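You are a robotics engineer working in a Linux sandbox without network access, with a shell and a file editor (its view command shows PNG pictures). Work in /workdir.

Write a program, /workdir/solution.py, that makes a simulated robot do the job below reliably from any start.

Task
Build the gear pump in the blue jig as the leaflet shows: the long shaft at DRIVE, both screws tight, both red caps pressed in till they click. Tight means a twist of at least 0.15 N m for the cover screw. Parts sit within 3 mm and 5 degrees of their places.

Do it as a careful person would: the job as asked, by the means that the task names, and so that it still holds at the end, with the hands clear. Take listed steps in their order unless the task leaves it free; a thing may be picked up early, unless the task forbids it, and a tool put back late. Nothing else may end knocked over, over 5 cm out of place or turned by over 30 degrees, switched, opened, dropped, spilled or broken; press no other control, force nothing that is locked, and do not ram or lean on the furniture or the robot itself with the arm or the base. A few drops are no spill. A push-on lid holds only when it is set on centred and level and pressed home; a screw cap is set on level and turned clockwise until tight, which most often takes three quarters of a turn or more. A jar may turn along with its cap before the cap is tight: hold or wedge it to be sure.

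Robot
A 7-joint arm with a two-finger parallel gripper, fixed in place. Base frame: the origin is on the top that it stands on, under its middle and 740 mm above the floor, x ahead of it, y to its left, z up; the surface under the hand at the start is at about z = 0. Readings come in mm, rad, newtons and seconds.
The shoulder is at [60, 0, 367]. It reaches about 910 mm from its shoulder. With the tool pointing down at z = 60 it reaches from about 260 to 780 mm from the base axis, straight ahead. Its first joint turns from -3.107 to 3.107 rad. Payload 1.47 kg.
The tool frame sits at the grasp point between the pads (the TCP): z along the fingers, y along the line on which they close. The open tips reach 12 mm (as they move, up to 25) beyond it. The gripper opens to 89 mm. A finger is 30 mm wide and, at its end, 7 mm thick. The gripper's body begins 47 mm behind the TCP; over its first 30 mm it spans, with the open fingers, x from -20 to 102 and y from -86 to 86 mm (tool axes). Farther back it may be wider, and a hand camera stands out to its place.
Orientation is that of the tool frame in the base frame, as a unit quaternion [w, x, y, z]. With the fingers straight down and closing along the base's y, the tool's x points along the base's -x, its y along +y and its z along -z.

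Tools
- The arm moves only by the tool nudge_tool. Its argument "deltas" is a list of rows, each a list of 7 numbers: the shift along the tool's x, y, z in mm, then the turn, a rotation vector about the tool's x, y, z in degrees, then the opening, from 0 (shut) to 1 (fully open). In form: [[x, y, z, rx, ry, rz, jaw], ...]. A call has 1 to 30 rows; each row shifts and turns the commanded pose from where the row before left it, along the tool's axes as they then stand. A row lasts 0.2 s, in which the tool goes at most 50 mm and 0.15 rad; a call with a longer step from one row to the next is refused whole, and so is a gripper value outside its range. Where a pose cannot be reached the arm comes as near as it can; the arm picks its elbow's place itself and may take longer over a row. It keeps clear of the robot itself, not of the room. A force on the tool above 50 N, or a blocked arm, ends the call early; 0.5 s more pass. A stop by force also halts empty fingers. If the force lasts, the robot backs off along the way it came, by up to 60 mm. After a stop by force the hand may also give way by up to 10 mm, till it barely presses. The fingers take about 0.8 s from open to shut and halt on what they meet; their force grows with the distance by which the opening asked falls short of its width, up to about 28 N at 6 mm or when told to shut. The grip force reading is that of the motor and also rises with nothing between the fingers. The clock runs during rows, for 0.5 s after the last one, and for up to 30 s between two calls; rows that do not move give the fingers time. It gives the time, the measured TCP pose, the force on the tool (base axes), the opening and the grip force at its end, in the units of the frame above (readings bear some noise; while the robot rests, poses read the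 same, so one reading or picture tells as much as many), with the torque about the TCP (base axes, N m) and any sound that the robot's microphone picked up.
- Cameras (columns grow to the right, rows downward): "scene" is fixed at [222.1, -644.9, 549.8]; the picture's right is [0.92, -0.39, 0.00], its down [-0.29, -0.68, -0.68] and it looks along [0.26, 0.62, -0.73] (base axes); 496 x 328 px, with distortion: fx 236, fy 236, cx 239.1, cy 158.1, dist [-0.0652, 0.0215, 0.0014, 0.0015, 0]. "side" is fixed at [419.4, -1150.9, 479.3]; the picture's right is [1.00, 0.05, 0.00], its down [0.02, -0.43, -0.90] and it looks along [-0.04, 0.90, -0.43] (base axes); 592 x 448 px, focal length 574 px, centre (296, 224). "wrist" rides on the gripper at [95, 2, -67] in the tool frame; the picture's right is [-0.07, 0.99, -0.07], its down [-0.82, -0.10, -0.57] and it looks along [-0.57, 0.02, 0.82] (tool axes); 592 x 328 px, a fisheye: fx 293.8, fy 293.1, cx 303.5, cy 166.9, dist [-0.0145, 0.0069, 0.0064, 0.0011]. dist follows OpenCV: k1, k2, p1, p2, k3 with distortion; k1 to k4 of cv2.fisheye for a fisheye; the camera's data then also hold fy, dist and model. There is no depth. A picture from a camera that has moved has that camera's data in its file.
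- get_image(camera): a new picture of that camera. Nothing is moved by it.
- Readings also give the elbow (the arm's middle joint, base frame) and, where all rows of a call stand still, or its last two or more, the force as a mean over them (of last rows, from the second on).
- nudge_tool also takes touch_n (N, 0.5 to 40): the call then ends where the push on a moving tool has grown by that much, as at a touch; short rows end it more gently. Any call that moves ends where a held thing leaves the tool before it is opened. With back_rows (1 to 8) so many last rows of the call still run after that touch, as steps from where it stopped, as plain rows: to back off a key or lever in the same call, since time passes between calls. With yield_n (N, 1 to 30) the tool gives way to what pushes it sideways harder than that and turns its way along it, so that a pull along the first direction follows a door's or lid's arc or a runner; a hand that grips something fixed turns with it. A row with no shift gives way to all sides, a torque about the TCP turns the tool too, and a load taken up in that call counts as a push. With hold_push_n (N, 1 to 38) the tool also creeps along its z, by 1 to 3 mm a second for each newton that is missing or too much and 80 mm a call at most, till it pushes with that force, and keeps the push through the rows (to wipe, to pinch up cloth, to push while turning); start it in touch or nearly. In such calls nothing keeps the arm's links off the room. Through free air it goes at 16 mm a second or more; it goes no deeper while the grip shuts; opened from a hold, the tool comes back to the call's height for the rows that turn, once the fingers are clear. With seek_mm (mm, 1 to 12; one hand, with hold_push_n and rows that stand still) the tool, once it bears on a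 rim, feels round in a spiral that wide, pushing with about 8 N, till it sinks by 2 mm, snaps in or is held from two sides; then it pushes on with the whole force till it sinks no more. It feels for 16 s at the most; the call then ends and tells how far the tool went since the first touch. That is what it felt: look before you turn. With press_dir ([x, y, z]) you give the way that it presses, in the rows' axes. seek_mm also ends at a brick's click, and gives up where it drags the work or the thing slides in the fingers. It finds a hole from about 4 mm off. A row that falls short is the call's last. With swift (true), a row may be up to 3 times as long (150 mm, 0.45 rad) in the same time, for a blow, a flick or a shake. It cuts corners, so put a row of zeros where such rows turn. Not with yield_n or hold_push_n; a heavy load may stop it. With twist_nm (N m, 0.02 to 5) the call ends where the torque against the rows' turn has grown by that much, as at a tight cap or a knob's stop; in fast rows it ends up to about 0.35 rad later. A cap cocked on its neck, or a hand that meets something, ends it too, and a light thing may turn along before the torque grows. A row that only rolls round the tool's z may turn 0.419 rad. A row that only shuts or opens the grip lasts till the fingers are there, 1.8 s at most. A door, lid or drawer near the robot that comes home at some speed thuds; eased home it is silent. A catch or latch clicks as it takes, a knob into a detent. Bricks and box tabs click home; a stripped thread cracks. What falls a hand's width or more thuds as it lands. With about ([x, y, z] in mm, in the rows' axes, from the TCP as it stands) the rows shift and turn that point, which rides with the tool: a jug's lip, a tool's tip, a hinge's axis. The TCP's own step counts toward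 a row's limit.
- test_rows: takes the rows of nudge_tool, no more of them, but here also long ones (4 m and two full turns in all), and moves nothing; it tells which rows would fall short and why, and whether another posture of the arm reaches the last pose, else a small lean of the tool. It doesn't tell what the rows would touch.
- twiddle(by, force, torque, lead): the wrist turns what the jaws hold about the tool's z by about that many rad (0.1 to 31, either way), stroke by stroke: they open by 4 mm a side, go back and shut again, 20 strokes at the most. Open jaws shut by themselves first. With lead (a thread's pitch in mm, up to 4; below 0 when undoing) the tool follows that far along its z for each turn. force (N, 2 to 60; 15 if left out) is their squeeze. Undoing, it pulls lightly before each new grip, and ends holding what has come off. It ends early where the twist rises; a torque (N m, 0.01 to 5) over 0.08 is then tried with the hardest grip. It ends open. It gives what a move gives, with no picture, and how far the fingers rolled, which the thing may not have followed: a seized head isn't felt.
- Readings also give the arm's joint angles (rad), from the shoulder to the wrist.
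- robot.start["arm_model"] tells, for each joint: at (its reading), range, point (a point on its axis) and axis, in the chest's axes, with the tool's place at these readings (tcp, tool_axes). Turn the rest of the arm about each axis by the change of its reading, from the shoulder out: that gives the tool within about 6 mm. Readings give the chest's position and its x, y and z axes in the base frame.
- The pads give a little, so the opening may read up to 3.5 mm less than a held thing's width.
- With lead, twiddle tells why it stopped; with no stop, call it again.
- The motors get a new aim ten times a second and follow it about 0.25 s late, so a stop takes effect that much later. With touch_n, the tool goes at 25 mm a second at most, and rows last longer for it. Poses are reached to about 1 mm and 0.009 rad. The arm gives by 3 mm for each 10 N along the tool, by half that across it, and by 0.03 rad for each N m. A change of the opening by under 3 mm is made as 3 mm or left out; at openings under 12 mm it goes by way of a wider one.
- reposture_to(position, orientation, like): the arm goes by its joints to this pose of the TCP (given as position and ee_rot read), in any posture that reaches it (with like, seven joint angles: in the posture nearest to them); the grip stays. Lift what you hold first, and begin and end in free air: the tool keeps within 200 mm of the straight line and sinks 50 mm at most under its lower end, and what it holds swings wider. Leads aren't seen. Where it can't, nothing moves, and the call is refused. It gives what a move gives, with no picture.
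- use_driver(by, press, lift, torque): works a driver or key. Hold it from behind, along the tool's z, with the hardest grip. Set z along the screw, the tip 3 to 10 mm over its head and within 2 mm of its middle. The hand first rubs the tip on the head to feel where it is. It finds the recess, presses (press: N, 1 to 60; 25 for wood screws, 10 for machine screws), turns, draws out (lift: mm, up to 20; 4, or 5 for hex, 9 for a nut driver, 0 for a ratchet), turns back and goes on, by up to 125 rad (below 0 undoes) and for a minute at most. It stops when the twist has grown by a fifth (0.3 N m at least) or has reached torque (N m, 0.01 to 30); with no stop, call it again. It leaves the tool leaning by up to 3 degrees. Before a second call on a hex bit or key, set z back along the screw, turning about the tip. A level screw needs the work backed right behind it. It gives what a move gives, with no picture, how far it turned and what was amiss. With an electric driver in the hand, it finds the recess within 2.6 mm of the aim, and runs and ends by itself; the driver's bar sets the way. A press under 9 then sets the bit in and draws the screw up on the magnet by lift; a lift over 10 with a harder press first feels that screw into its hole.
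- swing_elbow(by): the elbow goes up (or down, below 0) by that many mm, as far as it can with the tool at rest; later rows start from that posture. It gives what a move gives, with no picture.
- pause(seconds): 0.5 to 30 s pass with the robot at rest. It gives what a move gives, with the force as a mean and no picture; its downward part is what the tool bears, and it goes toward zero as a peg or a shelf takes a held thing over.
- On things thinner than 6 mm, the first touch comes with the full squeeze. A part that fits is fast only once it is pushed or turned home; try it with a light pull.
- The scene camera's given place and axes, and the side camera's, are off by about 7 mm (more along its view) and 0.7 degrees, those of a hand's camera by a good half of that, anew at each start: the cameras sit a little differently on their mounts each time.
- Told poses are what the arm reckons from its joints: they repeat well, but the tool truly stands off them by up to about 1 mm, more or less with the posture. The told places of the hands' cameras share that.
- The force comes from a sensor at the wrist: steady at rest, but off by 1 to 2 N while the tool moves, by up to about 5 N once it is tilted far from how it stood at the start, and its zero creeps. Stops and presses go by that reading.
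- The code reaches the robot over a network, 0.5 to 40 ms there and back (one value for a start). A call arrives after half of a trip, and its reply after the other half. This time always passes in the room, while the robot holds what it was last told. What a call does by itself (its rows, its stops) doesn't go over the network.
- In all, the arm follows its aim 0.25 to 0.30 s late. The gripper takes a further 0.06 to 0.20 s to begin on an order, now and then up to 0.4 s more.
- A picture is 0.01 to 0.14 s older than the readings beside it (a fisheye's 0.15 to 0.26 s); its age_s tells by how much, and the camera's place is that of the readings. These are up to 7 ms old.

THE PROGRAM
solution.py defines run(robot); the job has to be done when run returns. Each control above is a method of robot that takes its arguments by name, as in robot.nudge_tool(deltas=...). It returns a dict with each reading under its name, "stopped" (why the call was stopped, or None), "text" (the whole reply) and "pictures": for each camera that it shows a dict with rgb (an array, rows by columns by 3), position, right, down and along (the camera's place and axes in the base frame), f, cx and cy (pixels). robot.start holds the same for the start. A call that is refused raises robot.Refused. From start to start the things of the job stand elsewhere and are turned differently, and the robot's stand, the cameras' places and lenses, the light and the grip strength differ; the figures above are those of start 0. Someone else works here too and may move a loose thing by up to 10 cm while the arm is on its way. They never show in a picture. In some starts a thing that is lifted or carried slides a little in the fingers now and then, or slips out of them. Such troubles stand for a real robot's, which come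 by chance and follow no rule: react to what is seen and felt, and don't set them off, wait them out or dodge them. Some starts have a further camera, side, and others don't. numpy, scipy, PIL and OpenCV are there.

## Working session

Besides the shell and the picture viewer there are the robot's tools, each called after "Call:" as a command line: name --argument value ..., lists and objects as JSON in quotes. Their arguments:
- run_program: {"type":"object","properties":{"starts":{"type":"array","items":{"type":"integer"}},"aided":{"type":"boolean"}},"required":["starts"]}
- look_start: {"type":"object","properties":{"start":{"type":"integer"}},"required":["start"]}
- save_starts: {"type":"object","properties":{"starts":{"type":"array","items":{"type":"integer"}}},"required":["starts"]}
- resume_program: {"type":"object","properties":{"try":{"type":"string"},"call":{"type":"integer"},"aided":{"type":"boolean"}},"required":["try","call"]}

Start 0 reads:
time: 0.0
position: [434.5, -182.2, 308.5]
ee_rot: [0.0, -0.001, 1.0, 0.0]
contact_force: [0.0, 0.0, 0.0]
wrist_torque: [0.0, 0.0, 0.0]
width: 88.8
finger_force: 0.1
joint angles: [-0.78, -0.162, 0.314, 2.264, 0.058, 1.033, 2.641]
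elbow: [73.0, 9.9, 664.0]
chest position: [-0.1, 0.1, 367.0]
chest axes: [[1.0, 0.0002, 0.0], [-0.0002, 1.0, 0.0], [0.0, 0.0, 1.0]]
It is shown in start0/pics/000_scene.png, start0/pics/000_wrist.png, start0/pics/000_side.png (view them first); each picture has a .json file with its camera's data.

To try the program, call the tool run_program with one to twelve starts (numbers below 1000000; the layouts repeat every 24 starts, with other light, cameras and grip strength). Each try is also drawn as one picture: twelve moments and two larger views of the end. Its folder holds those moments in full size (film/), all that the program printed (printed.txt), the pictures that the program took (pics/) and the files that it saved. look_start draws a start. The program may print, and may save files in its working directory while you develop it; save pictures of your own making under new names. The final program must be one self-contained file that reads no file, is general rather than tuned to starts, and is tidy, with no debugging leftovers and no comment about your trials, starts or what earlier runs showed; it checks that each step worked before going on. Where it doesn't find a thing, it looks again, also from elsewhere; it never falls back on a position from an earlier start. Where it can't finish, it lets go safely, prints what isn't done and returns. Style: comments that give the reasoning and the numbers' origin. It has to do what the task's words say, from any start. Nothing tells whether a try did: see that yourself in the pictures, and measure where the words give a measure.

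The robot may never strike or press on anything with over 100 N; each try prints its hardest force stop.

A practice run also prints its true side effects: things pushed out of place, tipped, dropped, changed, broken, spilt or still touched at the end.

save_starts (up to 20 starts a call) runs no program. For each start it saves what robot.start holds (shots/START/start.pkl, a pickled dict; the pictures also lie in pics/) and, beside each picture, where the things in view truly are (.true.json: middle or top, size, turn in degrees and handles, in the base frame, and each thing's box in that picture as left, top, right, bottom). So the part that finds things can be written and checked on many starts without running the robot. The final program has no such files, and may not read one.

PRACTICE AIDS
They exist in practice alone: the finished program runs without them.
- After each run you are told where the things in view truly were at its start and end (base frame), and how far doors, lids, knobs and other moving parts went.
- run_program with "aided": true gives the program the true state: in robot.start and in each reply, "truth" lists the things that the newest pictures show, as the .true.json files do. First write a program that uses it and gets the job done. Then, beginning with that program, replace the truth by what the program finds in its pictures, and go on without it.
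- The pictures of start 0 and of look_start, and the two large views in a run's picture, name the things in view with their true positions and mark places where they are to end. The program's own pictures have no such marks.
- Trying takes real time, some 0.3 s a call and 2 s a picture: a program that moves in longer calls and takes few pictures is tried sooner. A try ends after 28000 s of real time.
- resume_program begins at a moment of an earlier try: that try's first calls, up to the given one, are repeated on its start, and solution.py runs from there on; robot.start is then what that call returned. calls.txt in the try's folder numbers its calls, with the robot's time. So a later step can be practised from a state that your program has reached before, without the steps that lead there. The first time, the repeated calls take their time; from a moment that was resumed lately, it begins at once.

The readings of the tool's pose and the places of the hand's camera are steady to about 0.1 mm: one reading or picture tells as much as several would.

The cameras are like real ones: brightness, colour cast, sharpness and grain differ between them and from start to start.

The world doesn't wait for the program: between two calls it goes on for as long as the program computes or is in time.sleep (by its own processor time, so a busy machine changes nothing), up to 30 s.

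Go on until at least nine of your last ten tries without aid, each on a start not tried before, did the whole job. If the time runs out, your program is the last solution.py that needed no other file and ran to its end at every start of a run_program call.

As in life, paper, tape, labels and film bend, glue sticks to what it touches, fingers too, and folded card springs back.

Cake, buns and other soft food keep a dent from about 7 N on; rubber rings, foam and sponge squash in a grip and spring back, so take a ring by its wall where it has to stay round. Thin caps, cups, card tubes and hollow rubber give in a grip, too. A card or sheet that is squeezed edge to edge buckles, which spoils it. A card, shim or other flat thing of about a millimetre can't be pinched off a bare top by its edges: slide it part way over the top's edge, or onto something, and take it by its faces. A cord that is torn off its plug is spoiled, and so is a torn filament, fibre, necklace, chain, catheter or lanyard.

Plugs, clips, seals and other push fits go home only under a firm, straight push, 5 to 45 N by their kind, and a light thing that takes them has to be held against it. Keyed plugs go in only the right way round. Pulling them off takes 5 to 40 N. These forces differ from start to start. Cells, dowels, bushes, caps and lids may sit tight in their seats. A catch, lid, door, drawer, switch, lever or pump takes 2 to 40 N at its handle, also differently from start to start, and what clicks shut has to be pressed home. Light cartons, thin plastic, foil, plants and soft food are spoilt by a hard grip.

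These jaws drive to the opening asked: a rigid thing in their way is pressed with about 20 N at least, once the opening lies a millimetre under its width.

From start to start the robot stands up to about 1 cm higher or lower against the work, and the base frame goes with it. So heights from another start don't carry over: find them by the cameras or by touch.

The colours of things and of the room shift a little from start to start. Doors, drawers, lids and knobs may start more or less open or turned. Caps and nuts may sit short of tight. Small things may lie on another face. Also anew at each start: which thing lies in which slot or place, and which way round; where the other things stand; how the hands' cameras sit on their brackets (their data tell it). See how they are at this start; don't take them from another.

```bash
cd /workdir; ls -laR . | head -50; cat start0/pics/*.json; nproc; free -g; python3 -V; python3 -c "import cv2, scipy, numpy; print(cv2.__version__, scipy.__version__, numpy.__version__)"
```

```text
.:
total 16
drwxr-xr-x  4 agent agent 4096 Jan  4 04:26 .
drwxr-xr-x 22 root  root  4096 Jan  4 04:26 ..
drwxr-xr-x  2 agent agent 4096 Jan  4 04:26 pics
drwxr-xr-x  3 agent agent 4096 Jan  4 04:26 start0

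./pics:
total 8
drwxr-xr-x 2 agent agent 4096 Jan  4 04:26 .
drwxr-xr-x 4 agent agent 4096 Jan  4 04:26 ..

./start0:
total 12
drwxr-xr-x 3 agent agent 4096 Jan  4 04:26 .
drwxr-xr-x 4 agent agent 4096 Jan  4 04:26 ..
drwxr-xr-x 2 agent agent 4096 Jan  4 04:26 pics

./start0/pics:
total 1060
drwxr-xr-x 2 agent agent   4096 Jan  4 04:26 .
drwxr-xr-x 3 agent agent   4096 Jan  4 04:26 ..
-rw-r--r-- 1 agent agent    274 Jan  1  1970 000_scene.json
-rw-r--r-- 1 agent agent 293256 Jan  1  1970 000_scene.png
-rw-r--r-- 1 agent agent    194 Jan  1  1970 000_side.json
-rw-r--r-- 1 agent agent 435494 Jan  1  1970 000_side.png
-rw-r--r-- 1 agent agent    270 Jan  1  1970 000_wrist.json
-rw-r--r-- 1 agent agent 328720 Jan  1  1970 000_wrist.png
{"position": [222.1, -644.9, 549.8], "right": [0.9207, -0.3904, 0.0], "down": [-0.2868, -0.6765, -0.6783], "along": [0.2648, 0.6245, -0.7347], "f": 236.0, "cx": 239.1, "cy": 158.1, "fy": 236.0, "dist": [-0.0652, 0.0215, 0.0014, 0.0015, 0], "model": "radial", "age_s": 0.126}{"position": [419.4, -1150.9, 479.3], "right": [0.9988, 0.0488, 0.0], "down": [0.0212, -0.4343, -0.9005], "along": [-0.044, 0.8995, -0.4348], "f": 573.7, "cx": 296.0, "cy": 224.0, "age_s": 0.12}{"position": [339.8, -179.9, 375.5], "right": [0.07, 0.9948, 0.0738], "down": [0.8161, -0.0997, 0.5692], "along": [0.5737, 0.0204, -0.8189], "f": 293.8, "cx": 303.5, "cy": 166.9, "fy": 293.1, "dist": [-0.0145, 0.0069, 0.0064, 0.0011], "model": "fisheye", "age_s": 0.193}2
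               total        used        free      shared  buff/cache   available
Mem:               3           0           3           0           0           3
Swap:              0           0           0
Python 3.13.15
4.12.0 1.16.1 2.3.5
```

View /workdir/start0/pics/000_scene.png

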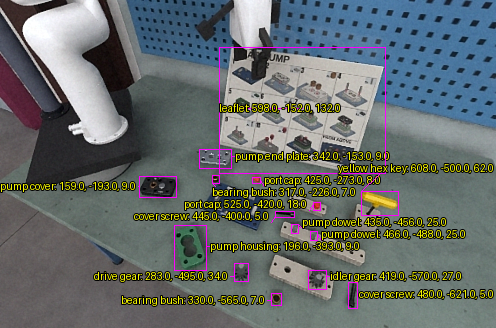

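View /workdir/start0/pics/000_wrist.png

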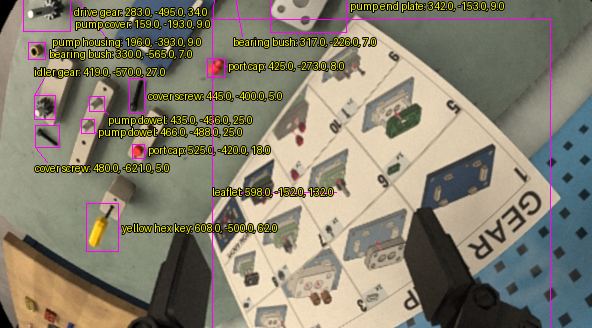

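View /workdir/start0/pics/000_side.png

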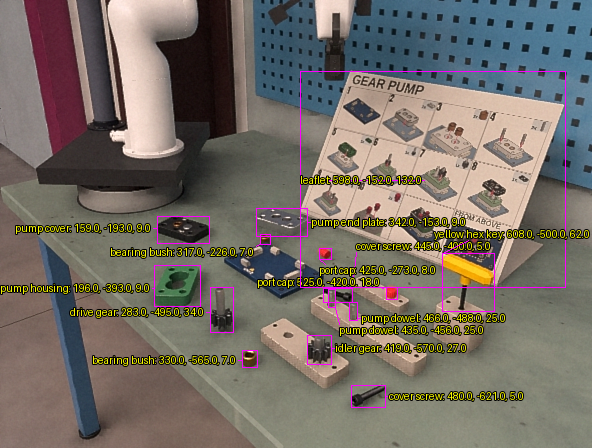

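Call:
save_starts --starts '[0,1,2,3,4,5,6,7,8,9,10,11]'

```text
shots/0: start.pkl, pics/000_scene.true.json, pics/000_wrist.true.json, pics/000_side.true.json
shots/1: start.pkl, pics/000_scene.true.json, pics/000_wrist.true.json, pics/000_side.true.json
shots/2: start.pkl, pics/000_scene.true.json, pics/000_wrist.true.json, pics/000_side.true.json
start 3: the simulator could not run this start; take another
shots/4: start.pkl, pics/000_scene.true.json, pics/000_wrist.true.json, pics/000_side.true.json
shots/5: start.pkl, pics/000_scene.true.json, pics/000_wrist.true.json, pics/000_side.true.json
shots/6: start.pkl, pics/000_scene.true.json, pics/000_wrist.true.json, pics/000_side.true.json
shots/7: start.pkl, pics/000_scene.true.json, pics/000_wrist.true.json, pics/000_side.true.json
shots/8: start.pkl, pics/000_scene.true.json, pics/000_wrist.true.json, pics/000_side.true.json
shots/9: start.pkl, pics/000_scene.true.json, pics/000_wrist.true.json, pics/000_side.true.json
shots/10: start.pkl, pics/000_scene.true.json, pics/000_wrist.true.json, pics/000_side.true.json
shots/11: start.pkl, pics/000_scene.true.json, pics/000_wrist.true.json, pics/000_side.true.json
```

```bash
cd /workdir; ls -R shots/0; python3 -c "
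import pickle, json
s=pickle.load(open('shots/0/start.pkl','rb'))
for k,v in s.items():
    if k=='pictures':
        for c,p in v.items(): print(c,{a:(b if a!='rgb' else b.shape) for a,b in p.items()})
    else: print(k,v)
"; cat shots/0/pics/000_scene.true.json
```

```text
shots/0:
pics
start.pkl

shots/0/pics:
000_scene.json
000_scene.png
000_scene.true.json
000_side.json
000_side.png
000_side.true.json
000_wrist.json
000_wrist.png
000_wrist.true.json
stopped None
text time: 0.0
position: [434.5, -182.2, 308.5]
ee_rot: [0.0, -0.001, 1.0, 0.0]
contact_force: [0.0, 0.0, 0.0]
wrist_torque: [0.0, 0.0, 0.0]
width: 88.8
finger_force: 0.1
joint angles: [-0.78, -0.162, 0.314, 2.264, 0.058, 1.033, 2.641]
elbow: [73.0, 9.9, 664.0]
chest position: [-0.1, 0.1, 367.0]
chest axes: [[1.0, 0.0002, 0.0], [-0.0002, 1.0, 0.0], [0.0, 0.0, 1.0]]
time 0.0
position [434.5, -182.2, 308.5]
ee_rot [0.0, -0.001, 1.0, 0.0]
contact_force [0.0, 0.0, 0.0]
wrist_torque [0.0, 0.0, 0.0]
width 88.8
finger_force 0.1
joint angles [-0.78, -0.162, 0.314, 2.264, 0.058, 1.033, 2.641]
elbow [73.0, 9.9, 664.0]
chest position [-0.1, 0.1, 367.0]
chest axes [[1.0, 0.0002, 0.0], [-0.0002, 1.0, 0.0], [0.0, 0.0, 1.0]]
scene {'position': array([ 222.1, -644.9,  549.8]), 'right': array([ 0.9207, -0.3904,  0.    ]), 'down': array([-0.2868, -0.6765, -0.6783]), 'along': array([ 0.2648,  0.6245, -0.7347]), 'f': 236.0, 'cx': 239.1, 'cy': 158.1, 'fy': 236.0, 'dist': array([-0.0652,  0.0215,  0.0014,  0.0015,  0.    ]), 'model': 'radial', 'age_s': 0.126, 'rgb': (328, 496, 3)}
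wrist {'position': array([ 339.8, -179.9,  375.5]), 'right': array([0.07  , 0.9948, 0.0738]), 'down': array([ 0.8161, -0.0997,  0.5692]), 'along': array([ 0.5737,  0.0204, -0.8189]), 'f': 293.8, 'cx': 303.5, 'cy': 166.9, 'fy': 293.1, 'dist': array([-0.0145,  0.0069,  0.0064,  0.0011]), 'model': 'fisheye', 'age_s': 0.193, 'rgb': (328, 592, 3)}
side {'position': array([  419.4, -1150.9,   479.3]), 'right': array([0.9988, 0.0488, 0.    ]), 'down': array([ 0.0212, -0.4343, -0.9005]), 'along': array([-0.044 ,  0.8995, -0.4348]), 'f': 573.7, 'cx': 296.0, 'cy': 224.0, 'age_s': 0.12, 'rgb': (448, 592, 3)}
arm_model {'at': [-0.78069, -0.16249, 0.31468, 2.26369, 0.05812, 1.03306, 2.64051], 'range': [[-3.05433, 3.05433], [-2.02458, 2.05949], [-3.05433, 3.05433], [-0.05236, 3.15905], [-3.05433, 3.05433], [-1.65806, 3.10669], [-3.05433, 3.05433]], 'point': [[60.0, 0.0, 0.0], [60.0, 0.0, 0.0], [26.3, 33.4, 289.2], [72.7, 10.2, 297.3], [367.9, -145.8, 188.3], [367.9, -145.8, 188.3], [434.6, -182.2, 91.4]], 'axis': [[0.0, 0.0, 1.0], [0.7037, 0.7105, 0.0], [-0.115, 0.1139, 0.9868], [0.4522, 0.8905, -0.0501], [0.7539, -0.4116, -0.512], [0.4791, 0.8778, -0.0002], [0.0001, -0.0003, -1.0]], 'slides': [False, False, False, False, False, False, False], 'tcp': [434.6, -182.3, -58.4], 'tool_axes': [[-1.0, -0.0015, -0.0001], [-0.0015, 1.0, -0.0003], [0.0001, -0.0003, -1.0]]}
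{"time_s": 0.0, "things": [{"name": "pump end plate", "centre": [342.0, -153.0, 9.0], "size": [92.0, 54.0, 18.0], "yaw": 149.0, "tilt": 0, "foot_top_z": [0.0, 18.0], "box": [199, 149, 231, 168]}, {"name": "pump housing", "centre": [196.0, -393.0, 9.0], "size": [92.0, 54.0, 18.0], "yaw": -89.0, "tilt": 0, "foot_top_z": [0.0, 18.0], "box": [174, 225, 206, 270]}, {"name": "drive gear", "centre": [283.0, -495.0, 34.0], "size": [30.0, 29.0, 68.0], "yaw": 156.0, "tilt": 0, "foot_top_z": [0.0, 67.0], "box": [234, 263, 248, 281]}, {"name": "idler gear", "centre": [419.0, -570.0, 27.0], "size": [30.0, 29.0, 42.0], "yaw": -46.0, "tilt": 0, "foot_top_z": [6.0, 47.0], "box": [308, 270, 326, 289]}, {"name": "pump cover", "centre": [159.0, -193.0, 9.0], "size": [92.0, 54.0, 18.0], "yaw": -30.0, "tilt": 0, "foot_top_z": [0.0, 17.0], "box": [139, 176, 176, 197]}, {"name": "bearing bush", "centre": [317.0, -226.0, 7.0], "size": [18.0, 18.0, 14.0], "yaw": 28.0, "tilt": 0, "foot_top_z": [0.0, 14.0], "box": [212, 175, 219, 183]}, {"name": "pump dowel", "centre": [435.0, -456.0, 25.0], "size": [10.0, 10.0, 42.0], "yaw": -46.0, "tilt": 0, "foot_top_z": [4.0, 46.0], "box": [291, 224, 298, 233]}, {"name": "bearing bush", "centre": [330.0, -565.0, 7.0], "size": [18.0, 18.0, 14.0], "yaw": -9.0, "tilt": 0, "foot_top_z": [0.0, 14.0], "box": [271, 293, 281, 305]}, {"name": "pump dowel", "centre": [466.0, -488.0, 25.0], "size": [10.0, 10.0, 42.0], "yaw": -46.0, "tilt": 0, "foot_top_z": [4.0, 46.0], "box": [310, 231, 317, 240]}, {"name": "cover screw", "centre": [445.0, -400.0, 5.0], "size": [13.0, 13.0, 48.0], "yaw": -140.0, "tilt": 85, "foot_top_z": [-5.0, 15.0], "box": [275, 211, 294, 217]}, {"name": "cover screw", "centre": [480.0, -621.0, 5.0], "size": [13.0, 13.0, 48.0], "yaw": 113.0, "tilt": 85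, "foot_top_z": [-5.0, 15.0], "box": [348, 282, 357, 308]}, {"name": "port cap", "centre": [425.0, -273.0, 8.0], "size": [16.0, 16.0, 20.0], "yaw": 129.0, "tilt": 90, "foot_top_z": [0.0, 16.0], "box": [252, 177, 260, 183]}, {"name": "port cap", "centre": [525.0, -420.0, 18.0], "size": [16.0, 16.0, 20.0], "yaw": -46.0, "tilt": 0, "foot_top_z": [8.0, 28.0], "box": [313, 202, 320, 210]}, {"name": "leaflet", "centre": [598.0, -152.0, 132.0], "size": [420.0, 193.0, 265.0], "yaw": -40.0, "tilt": 0, "foot_top_z": [0.0, 265.0], "box": [219, 47, 385, 173]}, {"name": "yellow hex key", "centre": [608.0, -500.0, 62.0], "size": [72.0, 18.0, 116.0], "yaw": -46.0, "tilt": 0, "foot_top_z": [4.0, 120.0], "handles": [[608.0, -500.0, 110.0]], "box": [361, 191, 398, 215]}]}
```

```bash
cd /workdir; cat > mont.py <<'EOF'
import sys, cv2, numpy as np
def mont(files, out, cols=2, scale=1.0):
    ims=[cv2.imread(f) if isinstance(f,str) else f for f in files]
    ims=[cv2.resize(i,None,fx=scale,fy=scale,interpolation=cv2.INTER_CUBIC) for i in ims]
    h=max(i.shape[0] for i in ims); w=max(i.shape[1] for i in ims)
    rows=(len(ims)+cols-1)//cols
    M=np.zeros((rows*h,cols*w,3),np.uint8)
    for k,i in enumerate(ims):
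        r,c=divmod(k,cols); M[r*h:r*h+i.shape[0],c*w:c*w+i.shape[1]]=i
    cv2.imwrite(out,M)
if __name__=='__main__':
    mont(sys.argv[4:],sys.argv[1],int(sys.argv[2]),float(sys.argv[3]))
EOF
mkdir -p v; python3 mont.py v/a.png 1 3 shots/0/pics/000_side.png; python3 mont.py v/b.png 1 3 shots/0/pics/000_wrist.png; python3 mont.py v/c.png 3 1.2 shots/{0,1,2,4,5,6,7,8,9,10,11}/pics/000_scene.png
```

```text
(no output)
```

View /workdir/v/a.png

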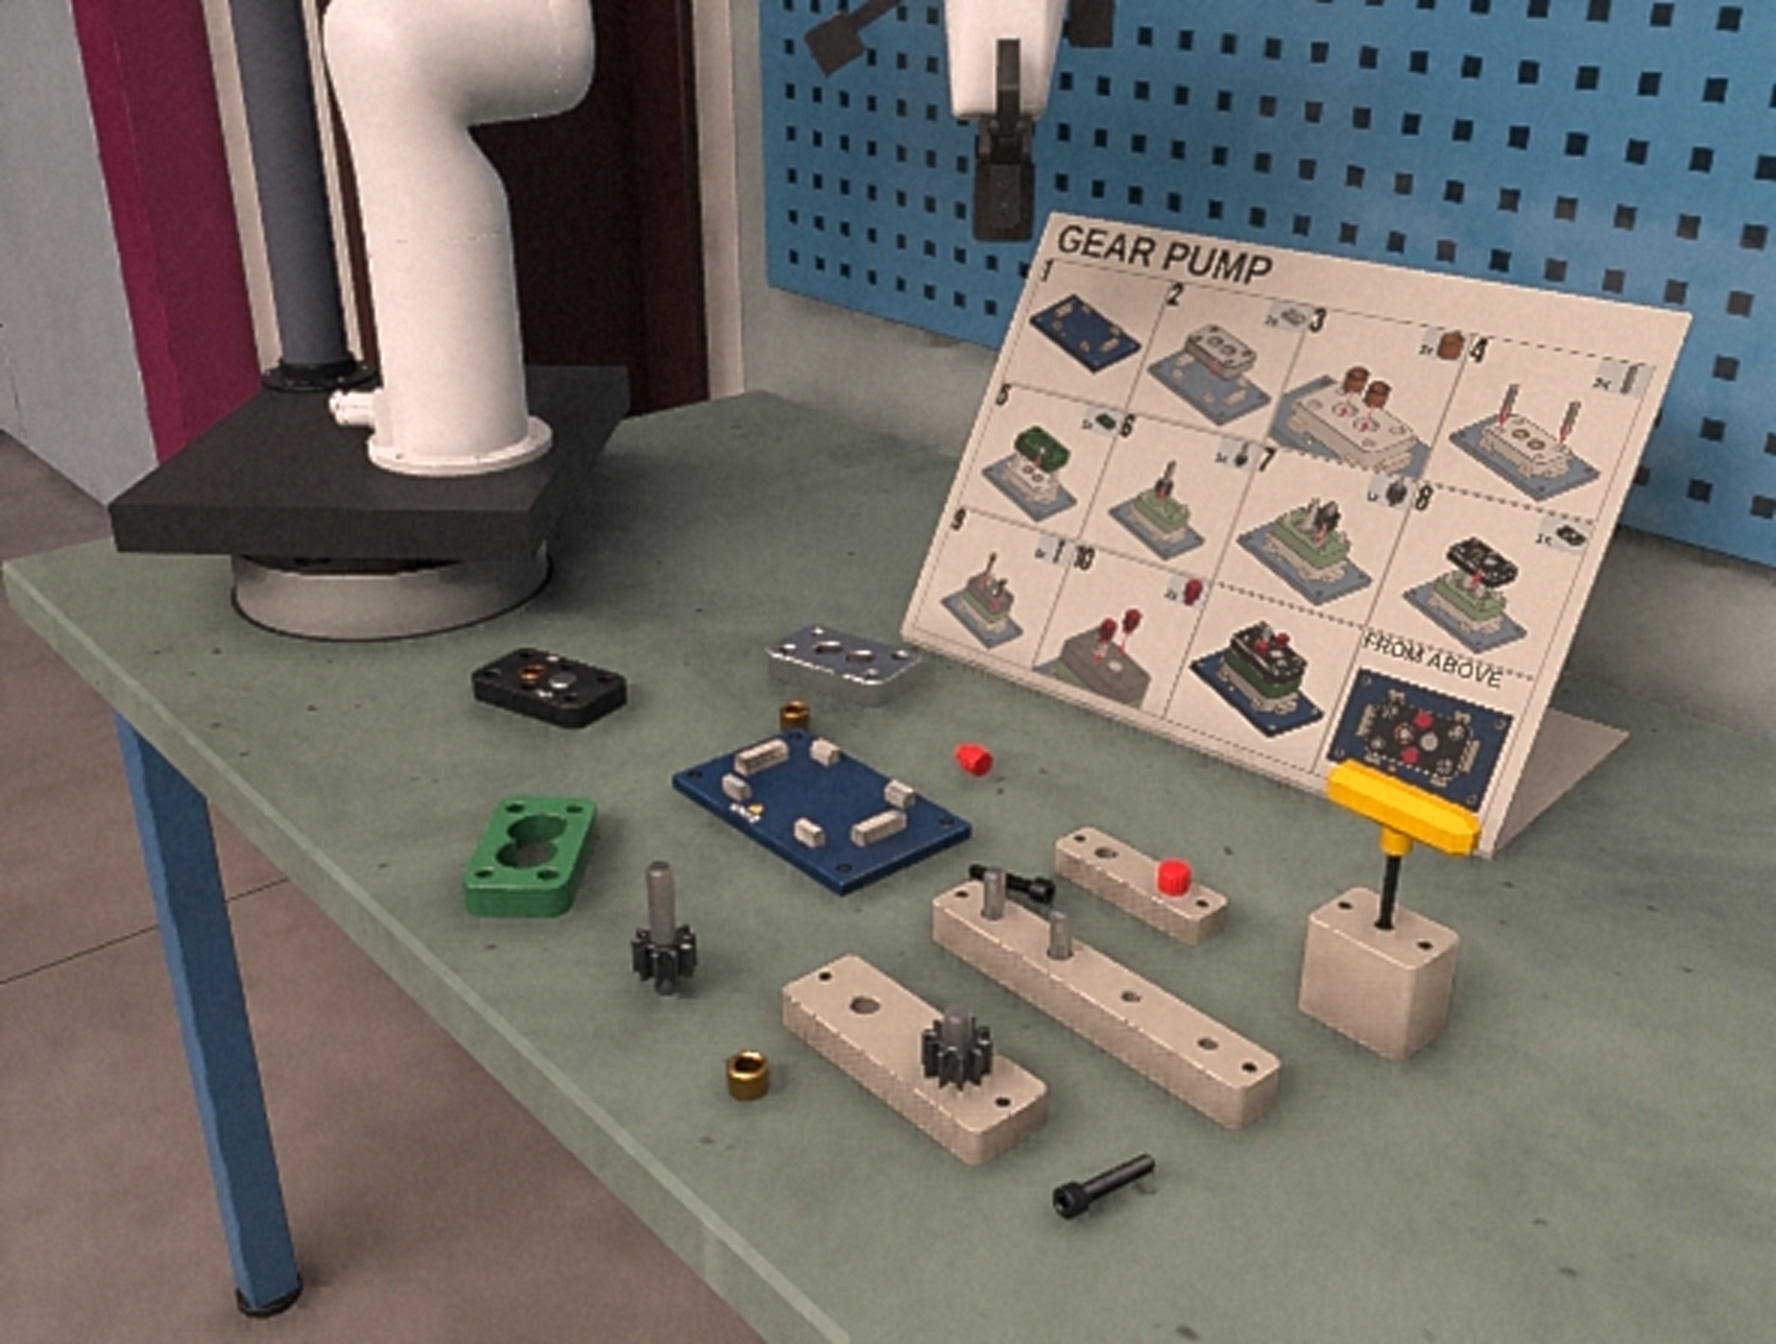

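View /workdir/v/c.png

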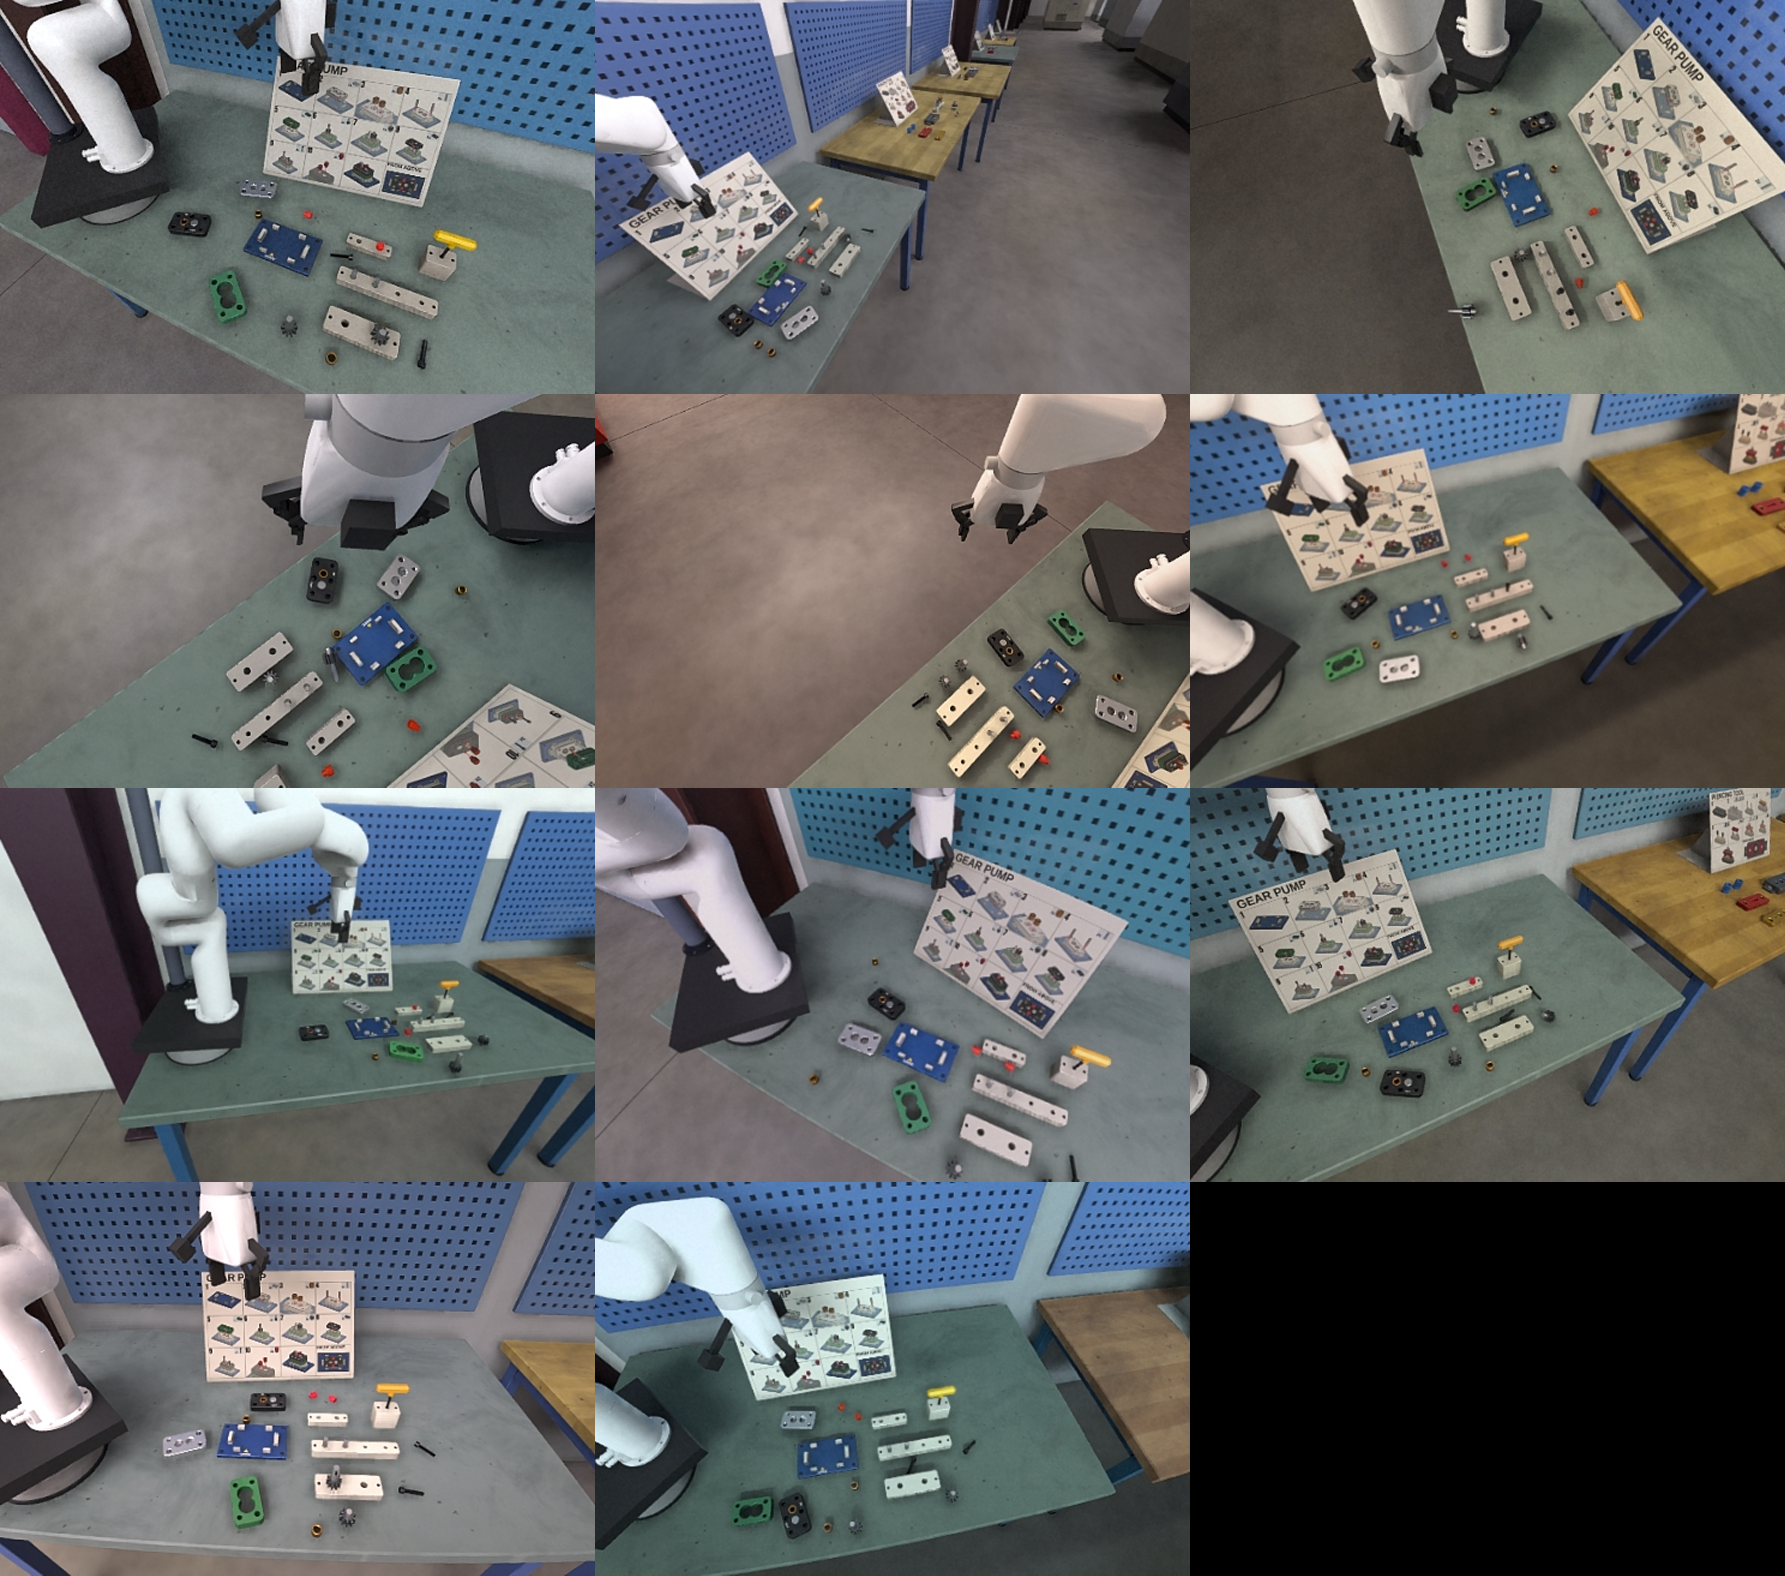

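Call:
save_starts --starts '[12,13,14,15,16,17,18,19,20,21,22,23,27]'

```text
shots/12: start.pkl, pics/000_scene.true.json, pics/000_wrist.true.json, pics/000_side.true.json
shots/13: start.pkl, pics/000_scene.true.json, pics/000_wrist.true.json, pics/000_side.true.json
shots/14: start.pkl, pics/000_scene.true.json, pics/000_wrist.true.json, pics/000_side.true.json
shots/15: start.pkl, pics/000_scene.true.json, pics/000_wrist.true.json, pics/000_side.true.json
shots/16: start.pkl, pics/000_scene.true.json, pics/000_wrist.true.json, pics/000_side.true.json
shots/17: start.pkl, pics/000_scene.true.json, pics/000_wrist.true.json, pics/000_side.true.json
shots/18: start.pkl, pics/000_scene.true.json, pics/000_wrist.true.json, pics/000_side.true.json
shots/19: start.pkl, pics/000_scene.true.json, pics/000_wrist.true.json, pics/000_side.true.json
shots/20: start.pkl, pics/000_scene.true.json, pics/000_wrist.true.json, pics/000_side.true.json
start 21: the simulator could not run this start; take another
shots/22: start.pkl, pics/000_scene.true.json, pics/000_wrist.true.json, pics/000_side.true.json
shots/23: start.pkl, pics/000_scene.true.json, pics/000_wrist.true.json, pics/000_side.true.json
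shots/27: start.pkl, pics/000_scene.true.json, pics/000_wrist.true.json, pics/000_side.true.json
```

```bash
cd /workdir; cat > tr.py <<'EOF'
import json,glob,pickle,sys,numpy as np
def truth(s):
    T={}
    for f in sorted(glob.glob(f'shots/{s}/pics/*.true.json')):
        for t in json.load(open(f))['things']:
            T[(t['name'],tuple(t['centre']))]=t
    return list(T.values())
if __name__=='__main__':
  for s in sorted(int(x.split('/')[-1]) for x in glob.glob('shots/*')):
    try: st=pickle.load(open(f'shots/{s}/start.pkl','rb'))
    except: continue
    print('==',s,st['position'],list(st['pictures']))
    print('; '.join(f"{t['name'].replace('pump ','').replace('bearing ','').replace('cover screw','screw').replace('port ','').replace('yellow hex ','')} {[int(c) for c in t['centre']]} y{int(t['yaw'])}"+(f" T{t['tilt']}" if t['tilt'] else '') for t in sorted(truth(s),key=lambda t:t['name'])))
EOF
python3 tr.py
```

```text
== 0 [434.5, -182.2, 308.5] ['scene', 'wrist', 'side']
bush [317, -226, 7] y28; bush [330, -565, 7] y-9; screw [445, -400, 5] y-140 T85; screw [480, -621, 5] y113 T85; drive gear [283, -495, 34] y156; idler gear [419, -570, 27] y-46; leaflet [598, -152, 132] y-40; cap [425, -273, 8] y129 T90; cap [525, -420, 18] y-46; cover [159, -193, 9] y-30; dowel [435, -456, 25] y-46; dowel [466, -488, 25] y-46; end plate [342, -153, 9] y149; housing [196, -393, 9] y-89; key [608, -500, 62] y-46
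== 1 [491.4, 209.1, 264.8] ['scene', 'wrist', 'side']
bush [343, -97, -1] y104; bush [344, -51, -1] y93; screw [721, 118, -3] y-98 T85; screw [827, -106, -3] y22 T85; drive gear [541, -123, 26] y-73; idler gear [756, -62, 7] y-44 T90; leaflet [583, 289, 125] y3; cap [609, 31, 0] y-22 T90; cap [650, 25, 0] y-131 T90; cover [367, 58, 1] y82; dowel [628, -18, 17] y0; dowel [672, -18, 17] y0; end plate [433, -114, 1] y156; housing [525, 79, 1] y-176; key [779, 76, 54] y0
== 2 [164.9, -413.6, 278.7] ['scene', 'wrist', 'side']
bush [367, -228, -1] y25; bush [147, -132, -1] y16; screw [487, -509, 20] y-43; screw [520, -539, 20] y-43; drive gear [323, -632, 3] y-35 T115; idler gear [383, -471, 13] y-42; cap [495, -297, 0] y-121 T90; cap [523, -468, 0] y-59 T90; cover [276, -118, 1] y50; dowel [422, -450, 17] y-43; dowel [455, -480, 17] y-43; end plate [179, -274, 1] y-44; housing [222, -380, 1] y-122
== 4 [246.0, -452.4, 255.7] ['scene', 'wrist', 'side']
bush [233, -153, 0] y87; bush [339, -414, 0] y33; screw [542, -520, -2] y8 T85; screw [549, -650, -2] y-176 T85; drive gear [398, -421, 6] y133 T103; idler gear [431, -536, 14] y67; cap [501, -264, 1] y65 T90; cap [586, -422, 1] y-61 T90; cover [231, -446, 2] y-7; dowel [441, -469, 18] y-49; dowel [470, -502, 18] y-49; end plate [214, -288, 2] y146; housing [397, -269, 2] y124; key [612, -519, 55] y-49
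== 5 [41.9, -489.7, 269.7] ['scene', 'wrist', 'side']
bush [345, -262, 2] y178; bush [262, -96, 2] y-85; screw [411, -539, 0] y-33 T85; screw [349, -597, 0] y-125 T85; drive gear [260, -497, 29] y168; idler gear [301, -539, 16] y49; cap [455, -316, 3] y58 T90; cap [410, -375, 3] y-70 T90; cover [202, -374, 4] y-146; dowel [378, -406, 20] y-46; dowel [409, -438, 20] y-46; end plate [348, -131, 4] y-112; housing [137, -200, 4] y35
== 6 [344.5, -204.8, 330.7] ['scene', 'wrist', 'side']
bush [343, -412, -1] y46; bush [235, -245, -1] y49; screw [517, -485, 20] y-44; screw [506, -603, -3] y126 T85; drive gear [361, -460, 26] y-164; idler gear [393, -576, 6] y130 T90; leaflet [510, -43, 125] y-43; cap [540, -270, 0] y62 T90; cap [591, -323, 0] y67 T90; cover [317, -127, 1] y167; dowel [453, -424, 17] y-44; dowel [485, -454, 17] y-44; end plate [206, -340, 1] y127; housing [159, -208, 1] y-36; key [628, -460, 54] y-44
== 7 [450.5, 125.5, 288.1] ['scene', 'wrist', 'side']
bush [513, -137, 6] y104; bush [641, 12, 6] y-163; screw [790, 32, 4] y-40 T85; screw [859, 29, 4] y-76 T85; drive gear [708, -207, 32] y-144; idler gear [867, -117, 19] y-109; leaflet [529, 329, 131] y-2; cap [659, -41, 7] y98 T90; cap [745, 70, 17] y2; cover [356, -16, 7] y4; dowel [712, -21, 24] y2; dowel [756, -19, 24] y2; end plate [537, 114, 8] y124; housing [609, -126, 8] y158
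== 8 [462.9, -15.0, 265.7] ['scene', 'wrist', 'side']
bush [105, -250, -3] y117; bush [328, 29, -3] y-42; screw [352, -578, -5] y-154 T85; screw [506, -597, -5] y131 T85; drive gear [303, -505, 24] y34; idler gear [439, -597, 11] y116; leaflet [622, -125, 123] y-65; cap [458, -319, -2] y118 T90; cap [506, -381, -2] y118 T90; cover [311, -122, -1] y-60; dowel [436, -401, 15] y-47; dowel [466, -434, 15] y-47; end plate [222, -197, -1] y-44; housing [276, -376, -1] y88
== 9 [509.1, -80.9, 347.6] ['scene', 'wrist', 'side']
bush [415, -501, 5] y152; bush [290, -253, 5] y149; screw [570, -485, 3] y-94 T85; screw [667, -526, 3] y-48 T85; drive gear [393, -426, 32] y165; idler gear [599, -584, 14] y-85 T125; leaflet [574, 0, 130] y-33; cap [536, -356, 6] y23 T90; cap [626, -361, 16] y-40; cover [300, -345, 7] y-71; dowel [541, -407, 23] y-40; dowel [574, -435, 23] y-40; end plate [449, -181, 7] y-31; housing [257, -169, 7] y-71
== 10 [382.5, -217.7, 331.4] ['scene', 'wrist', 'side']
bush [365, -235, 0] y-51; bush [271, -524, 0] y32; screw [457, -617, -2] y-129 T85; screw [577, -595, -2] y-164 T85; drive gear [360, -495, 33] y-50; idler gear [322, -553, 14] y137; leaflet [607, -120, 125] y-45; cap [544, -299, 1] y164 T90; cap [569, -345, 1] y87 T90; cover [446, -230, 2] y-47; dowel [422, -428, 18] y-50; dowel [450, -462, 18] y-50; end plate [220, -191, 2] y-30; housing [224, -392, 2] y-124; key [592, -482, 55] y-50
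== 11 [357.1, -238.4, 285.0] ['scene', 'wrist', 'side']
bush [299, -444, 1] y-14; bush [192, -457, 1] y102; screw [417, -527, -1] y119 T85; screw [552, -623, -1] y-82 T85; drive gear [230, -509, 28] y-115; idler gear [413, -647, 15] y71; leaflet [533, -117, 127] y-42; cap [445, -269, 2] y3 T90; cap [448, -326, 2] y71 T90; cover [166, -377, 3] y-117; dowel [416, -462, 19] y-44; dowel [447, -492, 19] y-44; end plate [341, -204, 3] y-54; housing [111, -291, 3] y-44; key [590, -498, 56] y-44
== 12 [453.1, -124.1, 339.6] ['scene', 'wrist', 'side']
bush [292, -436, -3] y20; bush [470, -233, -3] y-54; screw [584, -444, -5] y-2 T85; screw [646, -526, -5] y-144 T85; drive gear [342, -473, 24] y142; idler gear [460, -531, 17] y-46; leaflet [571, -71, 123] y-50; cap [517, -245, -2] y146 T90; cap [565, -381, 8] y-46; cover [154, -158, -1] y141; dowel [475, -418, 15] y-46; dowel [506, -449, 15] y-46; end plate [191, -329, -1] y13; housing [378, -149, -1] y167
== 13 [407.3, -219.9, 325.9] ['scene', 'wrist', 'side']
bush [237, -264, 1] y-159; bush [475, -354, 1] y-106; screw [462, -443, -1] y-167 T85; screw [545, -540, -1] y148 T85; drive gear [382, -342, 7] y128 T103; idler gear [324, -481, 10] y-27 T125; leaflet [636, -97, 126] y-50; cap [461, -211, 2] y17 T90; cap [508, -222, 2] y-159 T90; cover [255, -350, 3] y136; dowel [430, -364, 19] y-45; dowel [461, -395, 19] y-45; end plate [342, 84, 3] y112; housing [205, -173, 3] y98; key [604, -402, 56] y-45
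== 14 [220.7, -315.2, 337.0] ['scene', 'wrist', 'side']
bush [300, -471, -1] y178; bush [420, -302, -1] y102; screw [419, -578, -3] y-174 T85; screw [564, -649, -3] y-4 T85; drive gear [375, -541, 26] y116; idler gear [363, -681, 13] y129; leaflet [551, -167, 124] y-34; cap [479, -379, 0] y-162 T90; cap [435, -470, 0] y49 T90; cover [61, -288, 0] y131; dowel [392, -486, 17] y-51; dowel [419, -520, 17] y-51; end plate [200, -213, 1] y-129; housing [213, -371, 1] y142
== 15 [481.4, -189.0, 277.2] ['scene', 'wrist', 'side']
bush [211, -431, -1] y68; bush [250, -349, -1] y-73; screw [425, -618, -3] y180 T85; screw [593, -610, -3] y0 T85; drive gear [248, -490, 26] y-99; idler gear [356, -589, 13] y-166; leaflet [554, -94, 125] y-55; cap [419, -364, 0] y-49 T90; cap [295, -424, 0] y-40 T90; cover [402, -271, 1] y149; dowel [419, -441, 17] y-42; dowel [452, -470, 17] y-42; end plate [259, -130, 1] y86; housing [185, -270, 1] y-30; key [595, -471, 54] y-42
== 16 [280.1, -415.5, 305.7] ['scene', 'wrist', 'side']
bush [313, -205, 1] y-148; bush [306, -141, 1] y9; screw [553, -423, -1] y44 T85; screw [572, -567, -1] y-74 T85; drive gear [348, -554, 6] y138 T107; idler gear [465, -519, 21] y-40; cap [559, -249, 2] y61 T90; cap [614, -287, 2] y137 T90; cover [275, -399, 3] y71; dowel [468, -404, 19] y-40; dowel [502, -432, 19] y-40; end plate [181, -130, 3] y151; housing [195, -326, 3] y-36; key [645, -428, 56] y-40
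== 17 [342.8, -165.9, 300.6] ['scene', 'wrist', 'side']
bush [447, -363, 0] y8; bush [204, -134, 0] y-9; screw [594, -491, -2] y19 T85; screw [479, -495, -2] y-159 T85; drive gear [455, -533, 26] y-38; idler gear [558, -617, 13] y94; leaflet [602, 8, 125] y-42; cap [470, -428, 1] y-124 T90; cap [660, -356, 11] y-39; cover [591, -248, 1] y159; dowel [576, -403, 18] y-39; dowel [610, -431, 18] y-39; end plate [359, -396, 2] y-75; housing [434, -157, 2] y-46
== 18 [440.3, -131.2, 330.0] ['scene', 'wrist', 'side']
bush [191, -110, 1] y139; bush [190, -239, 1] y17; screw [417, -347, -1] y-114 T85; screw [573, -513, -1] y2 T85; drive gear [322, -397, 28] y37; idler gear [387, -550, 8] y-42 T90; leaflet [644, -103, 126] y-41; cap [501, -329, 12] y-48; cap [535, -434, 2] y58 T90; cover [250, -323, 2] y132; dowel [439, -395, 19] y-48; dowel [468, -428, 19] y-48; end plate [450, -152, 3] y-63; housing [316, -85, 3] y-133; key [611, -445, 56] y-48
== 19 [-2.0, -510.3, 296.2] ['scene', 'wrist', 'side']
bush [226, -458, 6] y9; bush [36, -312, 6] y77; screw [332, -493, 4] y-99 T85; screw [407, -552, 4] y-140 T85; drive gear [215, -527, 33] y-77; idler gear [402, -615, 20] y-45; cap [419, -241, 7] y115 T90; cap [366, -409, 7] y169 T90; cover [118, -256, 8] y75; dowel [340, -424, 24] y-49; dowel [368, -457, 24] y-49; end plate [303, -196, 8] y176; housing [178, -380, 8] y-136
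== 20 [63.8, -409.9, 239.0] ['scene', 'wrist', 'side']
bush [391, -358, 2] y-164; bush [245, -114, 2] y90; screw [573, -313, 0] y16 T85; screw [537, -492, 23] y-41; drive gear [331, -400, 28] y-94; idler gear [412, -591, 15] y22; cap [442, -234, 3] y-118 T90; cap [504, -238, 3] y32 T90; cover [373, -177, 3] y-33; dowel [437, -406, 20] y-41; dowel [470, -435, 20] y-41; end plate [202, -384, 4] y51; housing [126, -323, 4] y65
== 22 [462.8, 5.6, 273.2] ['scene', 'wrist', 'side']
bush [369, -342, 5] y106; bush [383, -202, 5] y-122; screw [499, -431, 3] y-106 T85; screw [350, -550, 3] y-95 T85; drive gear [242, -367, 32] y74; idler gear [312, -476, 19] y-56; leaflet [605, -76, 130] y-57; cap [407, -334, 6] y89 T90; cap [461, -216, 6] y155 T90; cover [243, -80, 6] y-143; dowel [417, -378, 23] y-51; dowel [445, -412, 23] y-51; end plate [204, -271, 7] y89; housing [351, -101, 7] y-140
== 23 [303.3, -199.7, 251.2] ['scene', 'wrist', 'side']
bush [332, -331, 1] y-159; bush [560, -273, 1] y100; screw [517, -570, -1] y-142 T85; screw [479, -612, -1] y-58 T85; drive gear [323, -493, 28] y175; idler gear [430, -547, 15] y83; leaflet [555, -45, 127] y-49; cap [499, -235, 2] y-37 T90; cap [510, -350, 2] y-79 T90; cover [276, -401, 3] y171; dowel [464, -385, 19] y-43; dowel [497, -415, 19] y-43; end plate [401, -167, 3] y169; housing [240, -203, 3] y161; key [640, -417, 56] y-43
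== 27 [467.7, 203.6, 315.8] ['scene', 'wrist', 'side']
bush [603, 99, -2] y-138; bush [579, 277, -2] y-130; screw [411, 39, -4] y163 T85; screw [253, 79, -4] y-75 T85; drive gear [487, 340, 25] y-41; idler gear [432, 382, 12] y-170; leaflet [573, -118, 124] y176; cap [367, 28, -1] y-89 T90; cap [295, 179, -1] y145 T90; cover [755, 355, 0] y167; dowel [400, 225, 16] y178; dowel [356, 226, 16] y178; end plate [770, 164, 0] y12; housing [692, 30, 0] y-21; key [246, 135, 53] y178
```

```bash
cd /workdir; cat > base0.py <<'EOF'
import numpy as np, cv2, pickle, os
from scipy.spatial.transform import Rotation as Rot
np.set_printoptions(precision=2, suppress=True, linewidth=160)
def quat_R(q): return Rot.from_quat([q[1],q[2],q[3],q[0]]).as_matrix()
def R_quat(R):
    q=Rot.from_matrix(R).as_quat(); return [float(q[3]),float(q[0]),float(q[1]),float(q[2])]
def down(yaw, lean=0.0):
    # yaw: heading of the tool's -x (where the camera looks); lean>0: fingers swing toward that heading
    c,s=np.cos(np.radians(yaw)),np.sin(np.radians(yaw))
    R=np.array([[-c,-s,0],[-s,c,0],[0,0,-1.0]])
    return R@Rot.from_euler('y',-lean,degrees=True).as_matrix()
class Arm:
    def __init__(s,robot):
        s.r=robot; s.take(robot.start); s.jaw=1.0; s.n=0
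    def take(s,o):
        s.o=o; s.p=np.array(o['position'],float); s.R=quat_R(o['ee_rot']); return o
    def rows(s,p,R,jaw,step=40,turn=0.13):
        rv=Rot.from_matrix(s.R.T@R).as_rotvec(); d=np.array(p,float)-s.p
        n=int(max(1,np.ceil(np.linalg.norm(d)/step),np.ceil(np.linalg.norm(rv)/turn)))
        out=[];Rk=s.R
        for k in range(n):
            out.append([*map(float,Rk.T@d/n),*map(float,np.degrees(rv/n)),jaw]); Rk=Rk@Rot.from_rotvec(rv/n).as_matrix()
        return out
    def go(s,p,R=None,jaw=None,step=40,turn=0.13,**kw):
        R=s.R if R is None else R
        if jaw is not None: s.jaw=jaw
        rows=s.rows(p,R,s.jaw,step,turn)
        while rows:
            o=s.take(s.r.nudge_tool(deltas=rows[:30],**kw)); rows=rows[30:]
            if o['stopped']: break
        print('go',np.array(p),'->',s.p,'rot err',np.degrees(Rot.from_matrix(R.T@s.R).as_rotvec()),o['stopped'],o['contact_force'],o['width'],'t',o['time'])
        return o
    def pic(s,name,cam='wrist'):
        o=s.r.get_image(camera=cam); P=o['pictures'][cam]
        pickle.dump(dict(P=P,p=s.p,R=s.R,o={k:v for k,v in o.items() if k!='pictures'}),open(name+'.pkl','wb'))
        cv2.imwrite(name+'.png',P['rgb'][:,:,::-1]); return P
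EOF
cat base0.py > solution.py; cat >> solution.py <<'EOF'
def run(robot):
    a=Arm(robot)
    print(os.getcwd(), os.listdir('.'), [x for x in dir(robot) if not x.startswith('_')])
    print(robot.start.get('truth'))
    yaw=-40; ex=np.array([np.cos(np.radians(yaw)),np.sin(np.radians(yaw)),0]); ey=np.array([-ex[1],ex[0],0])
    c=np.array([598,-152,0.])-96*ey
    up=np.array([0,0,1.])*np.cos(np.radians(30))+ey*np.sin(np.radians(30))
    R=down(50,20)
    cam=np.array([95,2,-67.]); look=R@np.array([-0.57,0.02,0.82])
    o=a.go([380,-280,330],down(50,0))
    print(o['text'], list(o['pictures']), list(o))
    k=0
    for v in (215,140,70):
        for u in ((-105,105) if v!=140 else (105,-105)):
            t=c+u*ex+v*up
            p=t-look*200-R@cam
            a.go(p,R); a.pic(f'leaf{k}'); k+=1
EOF
```

```text
(no output)
```

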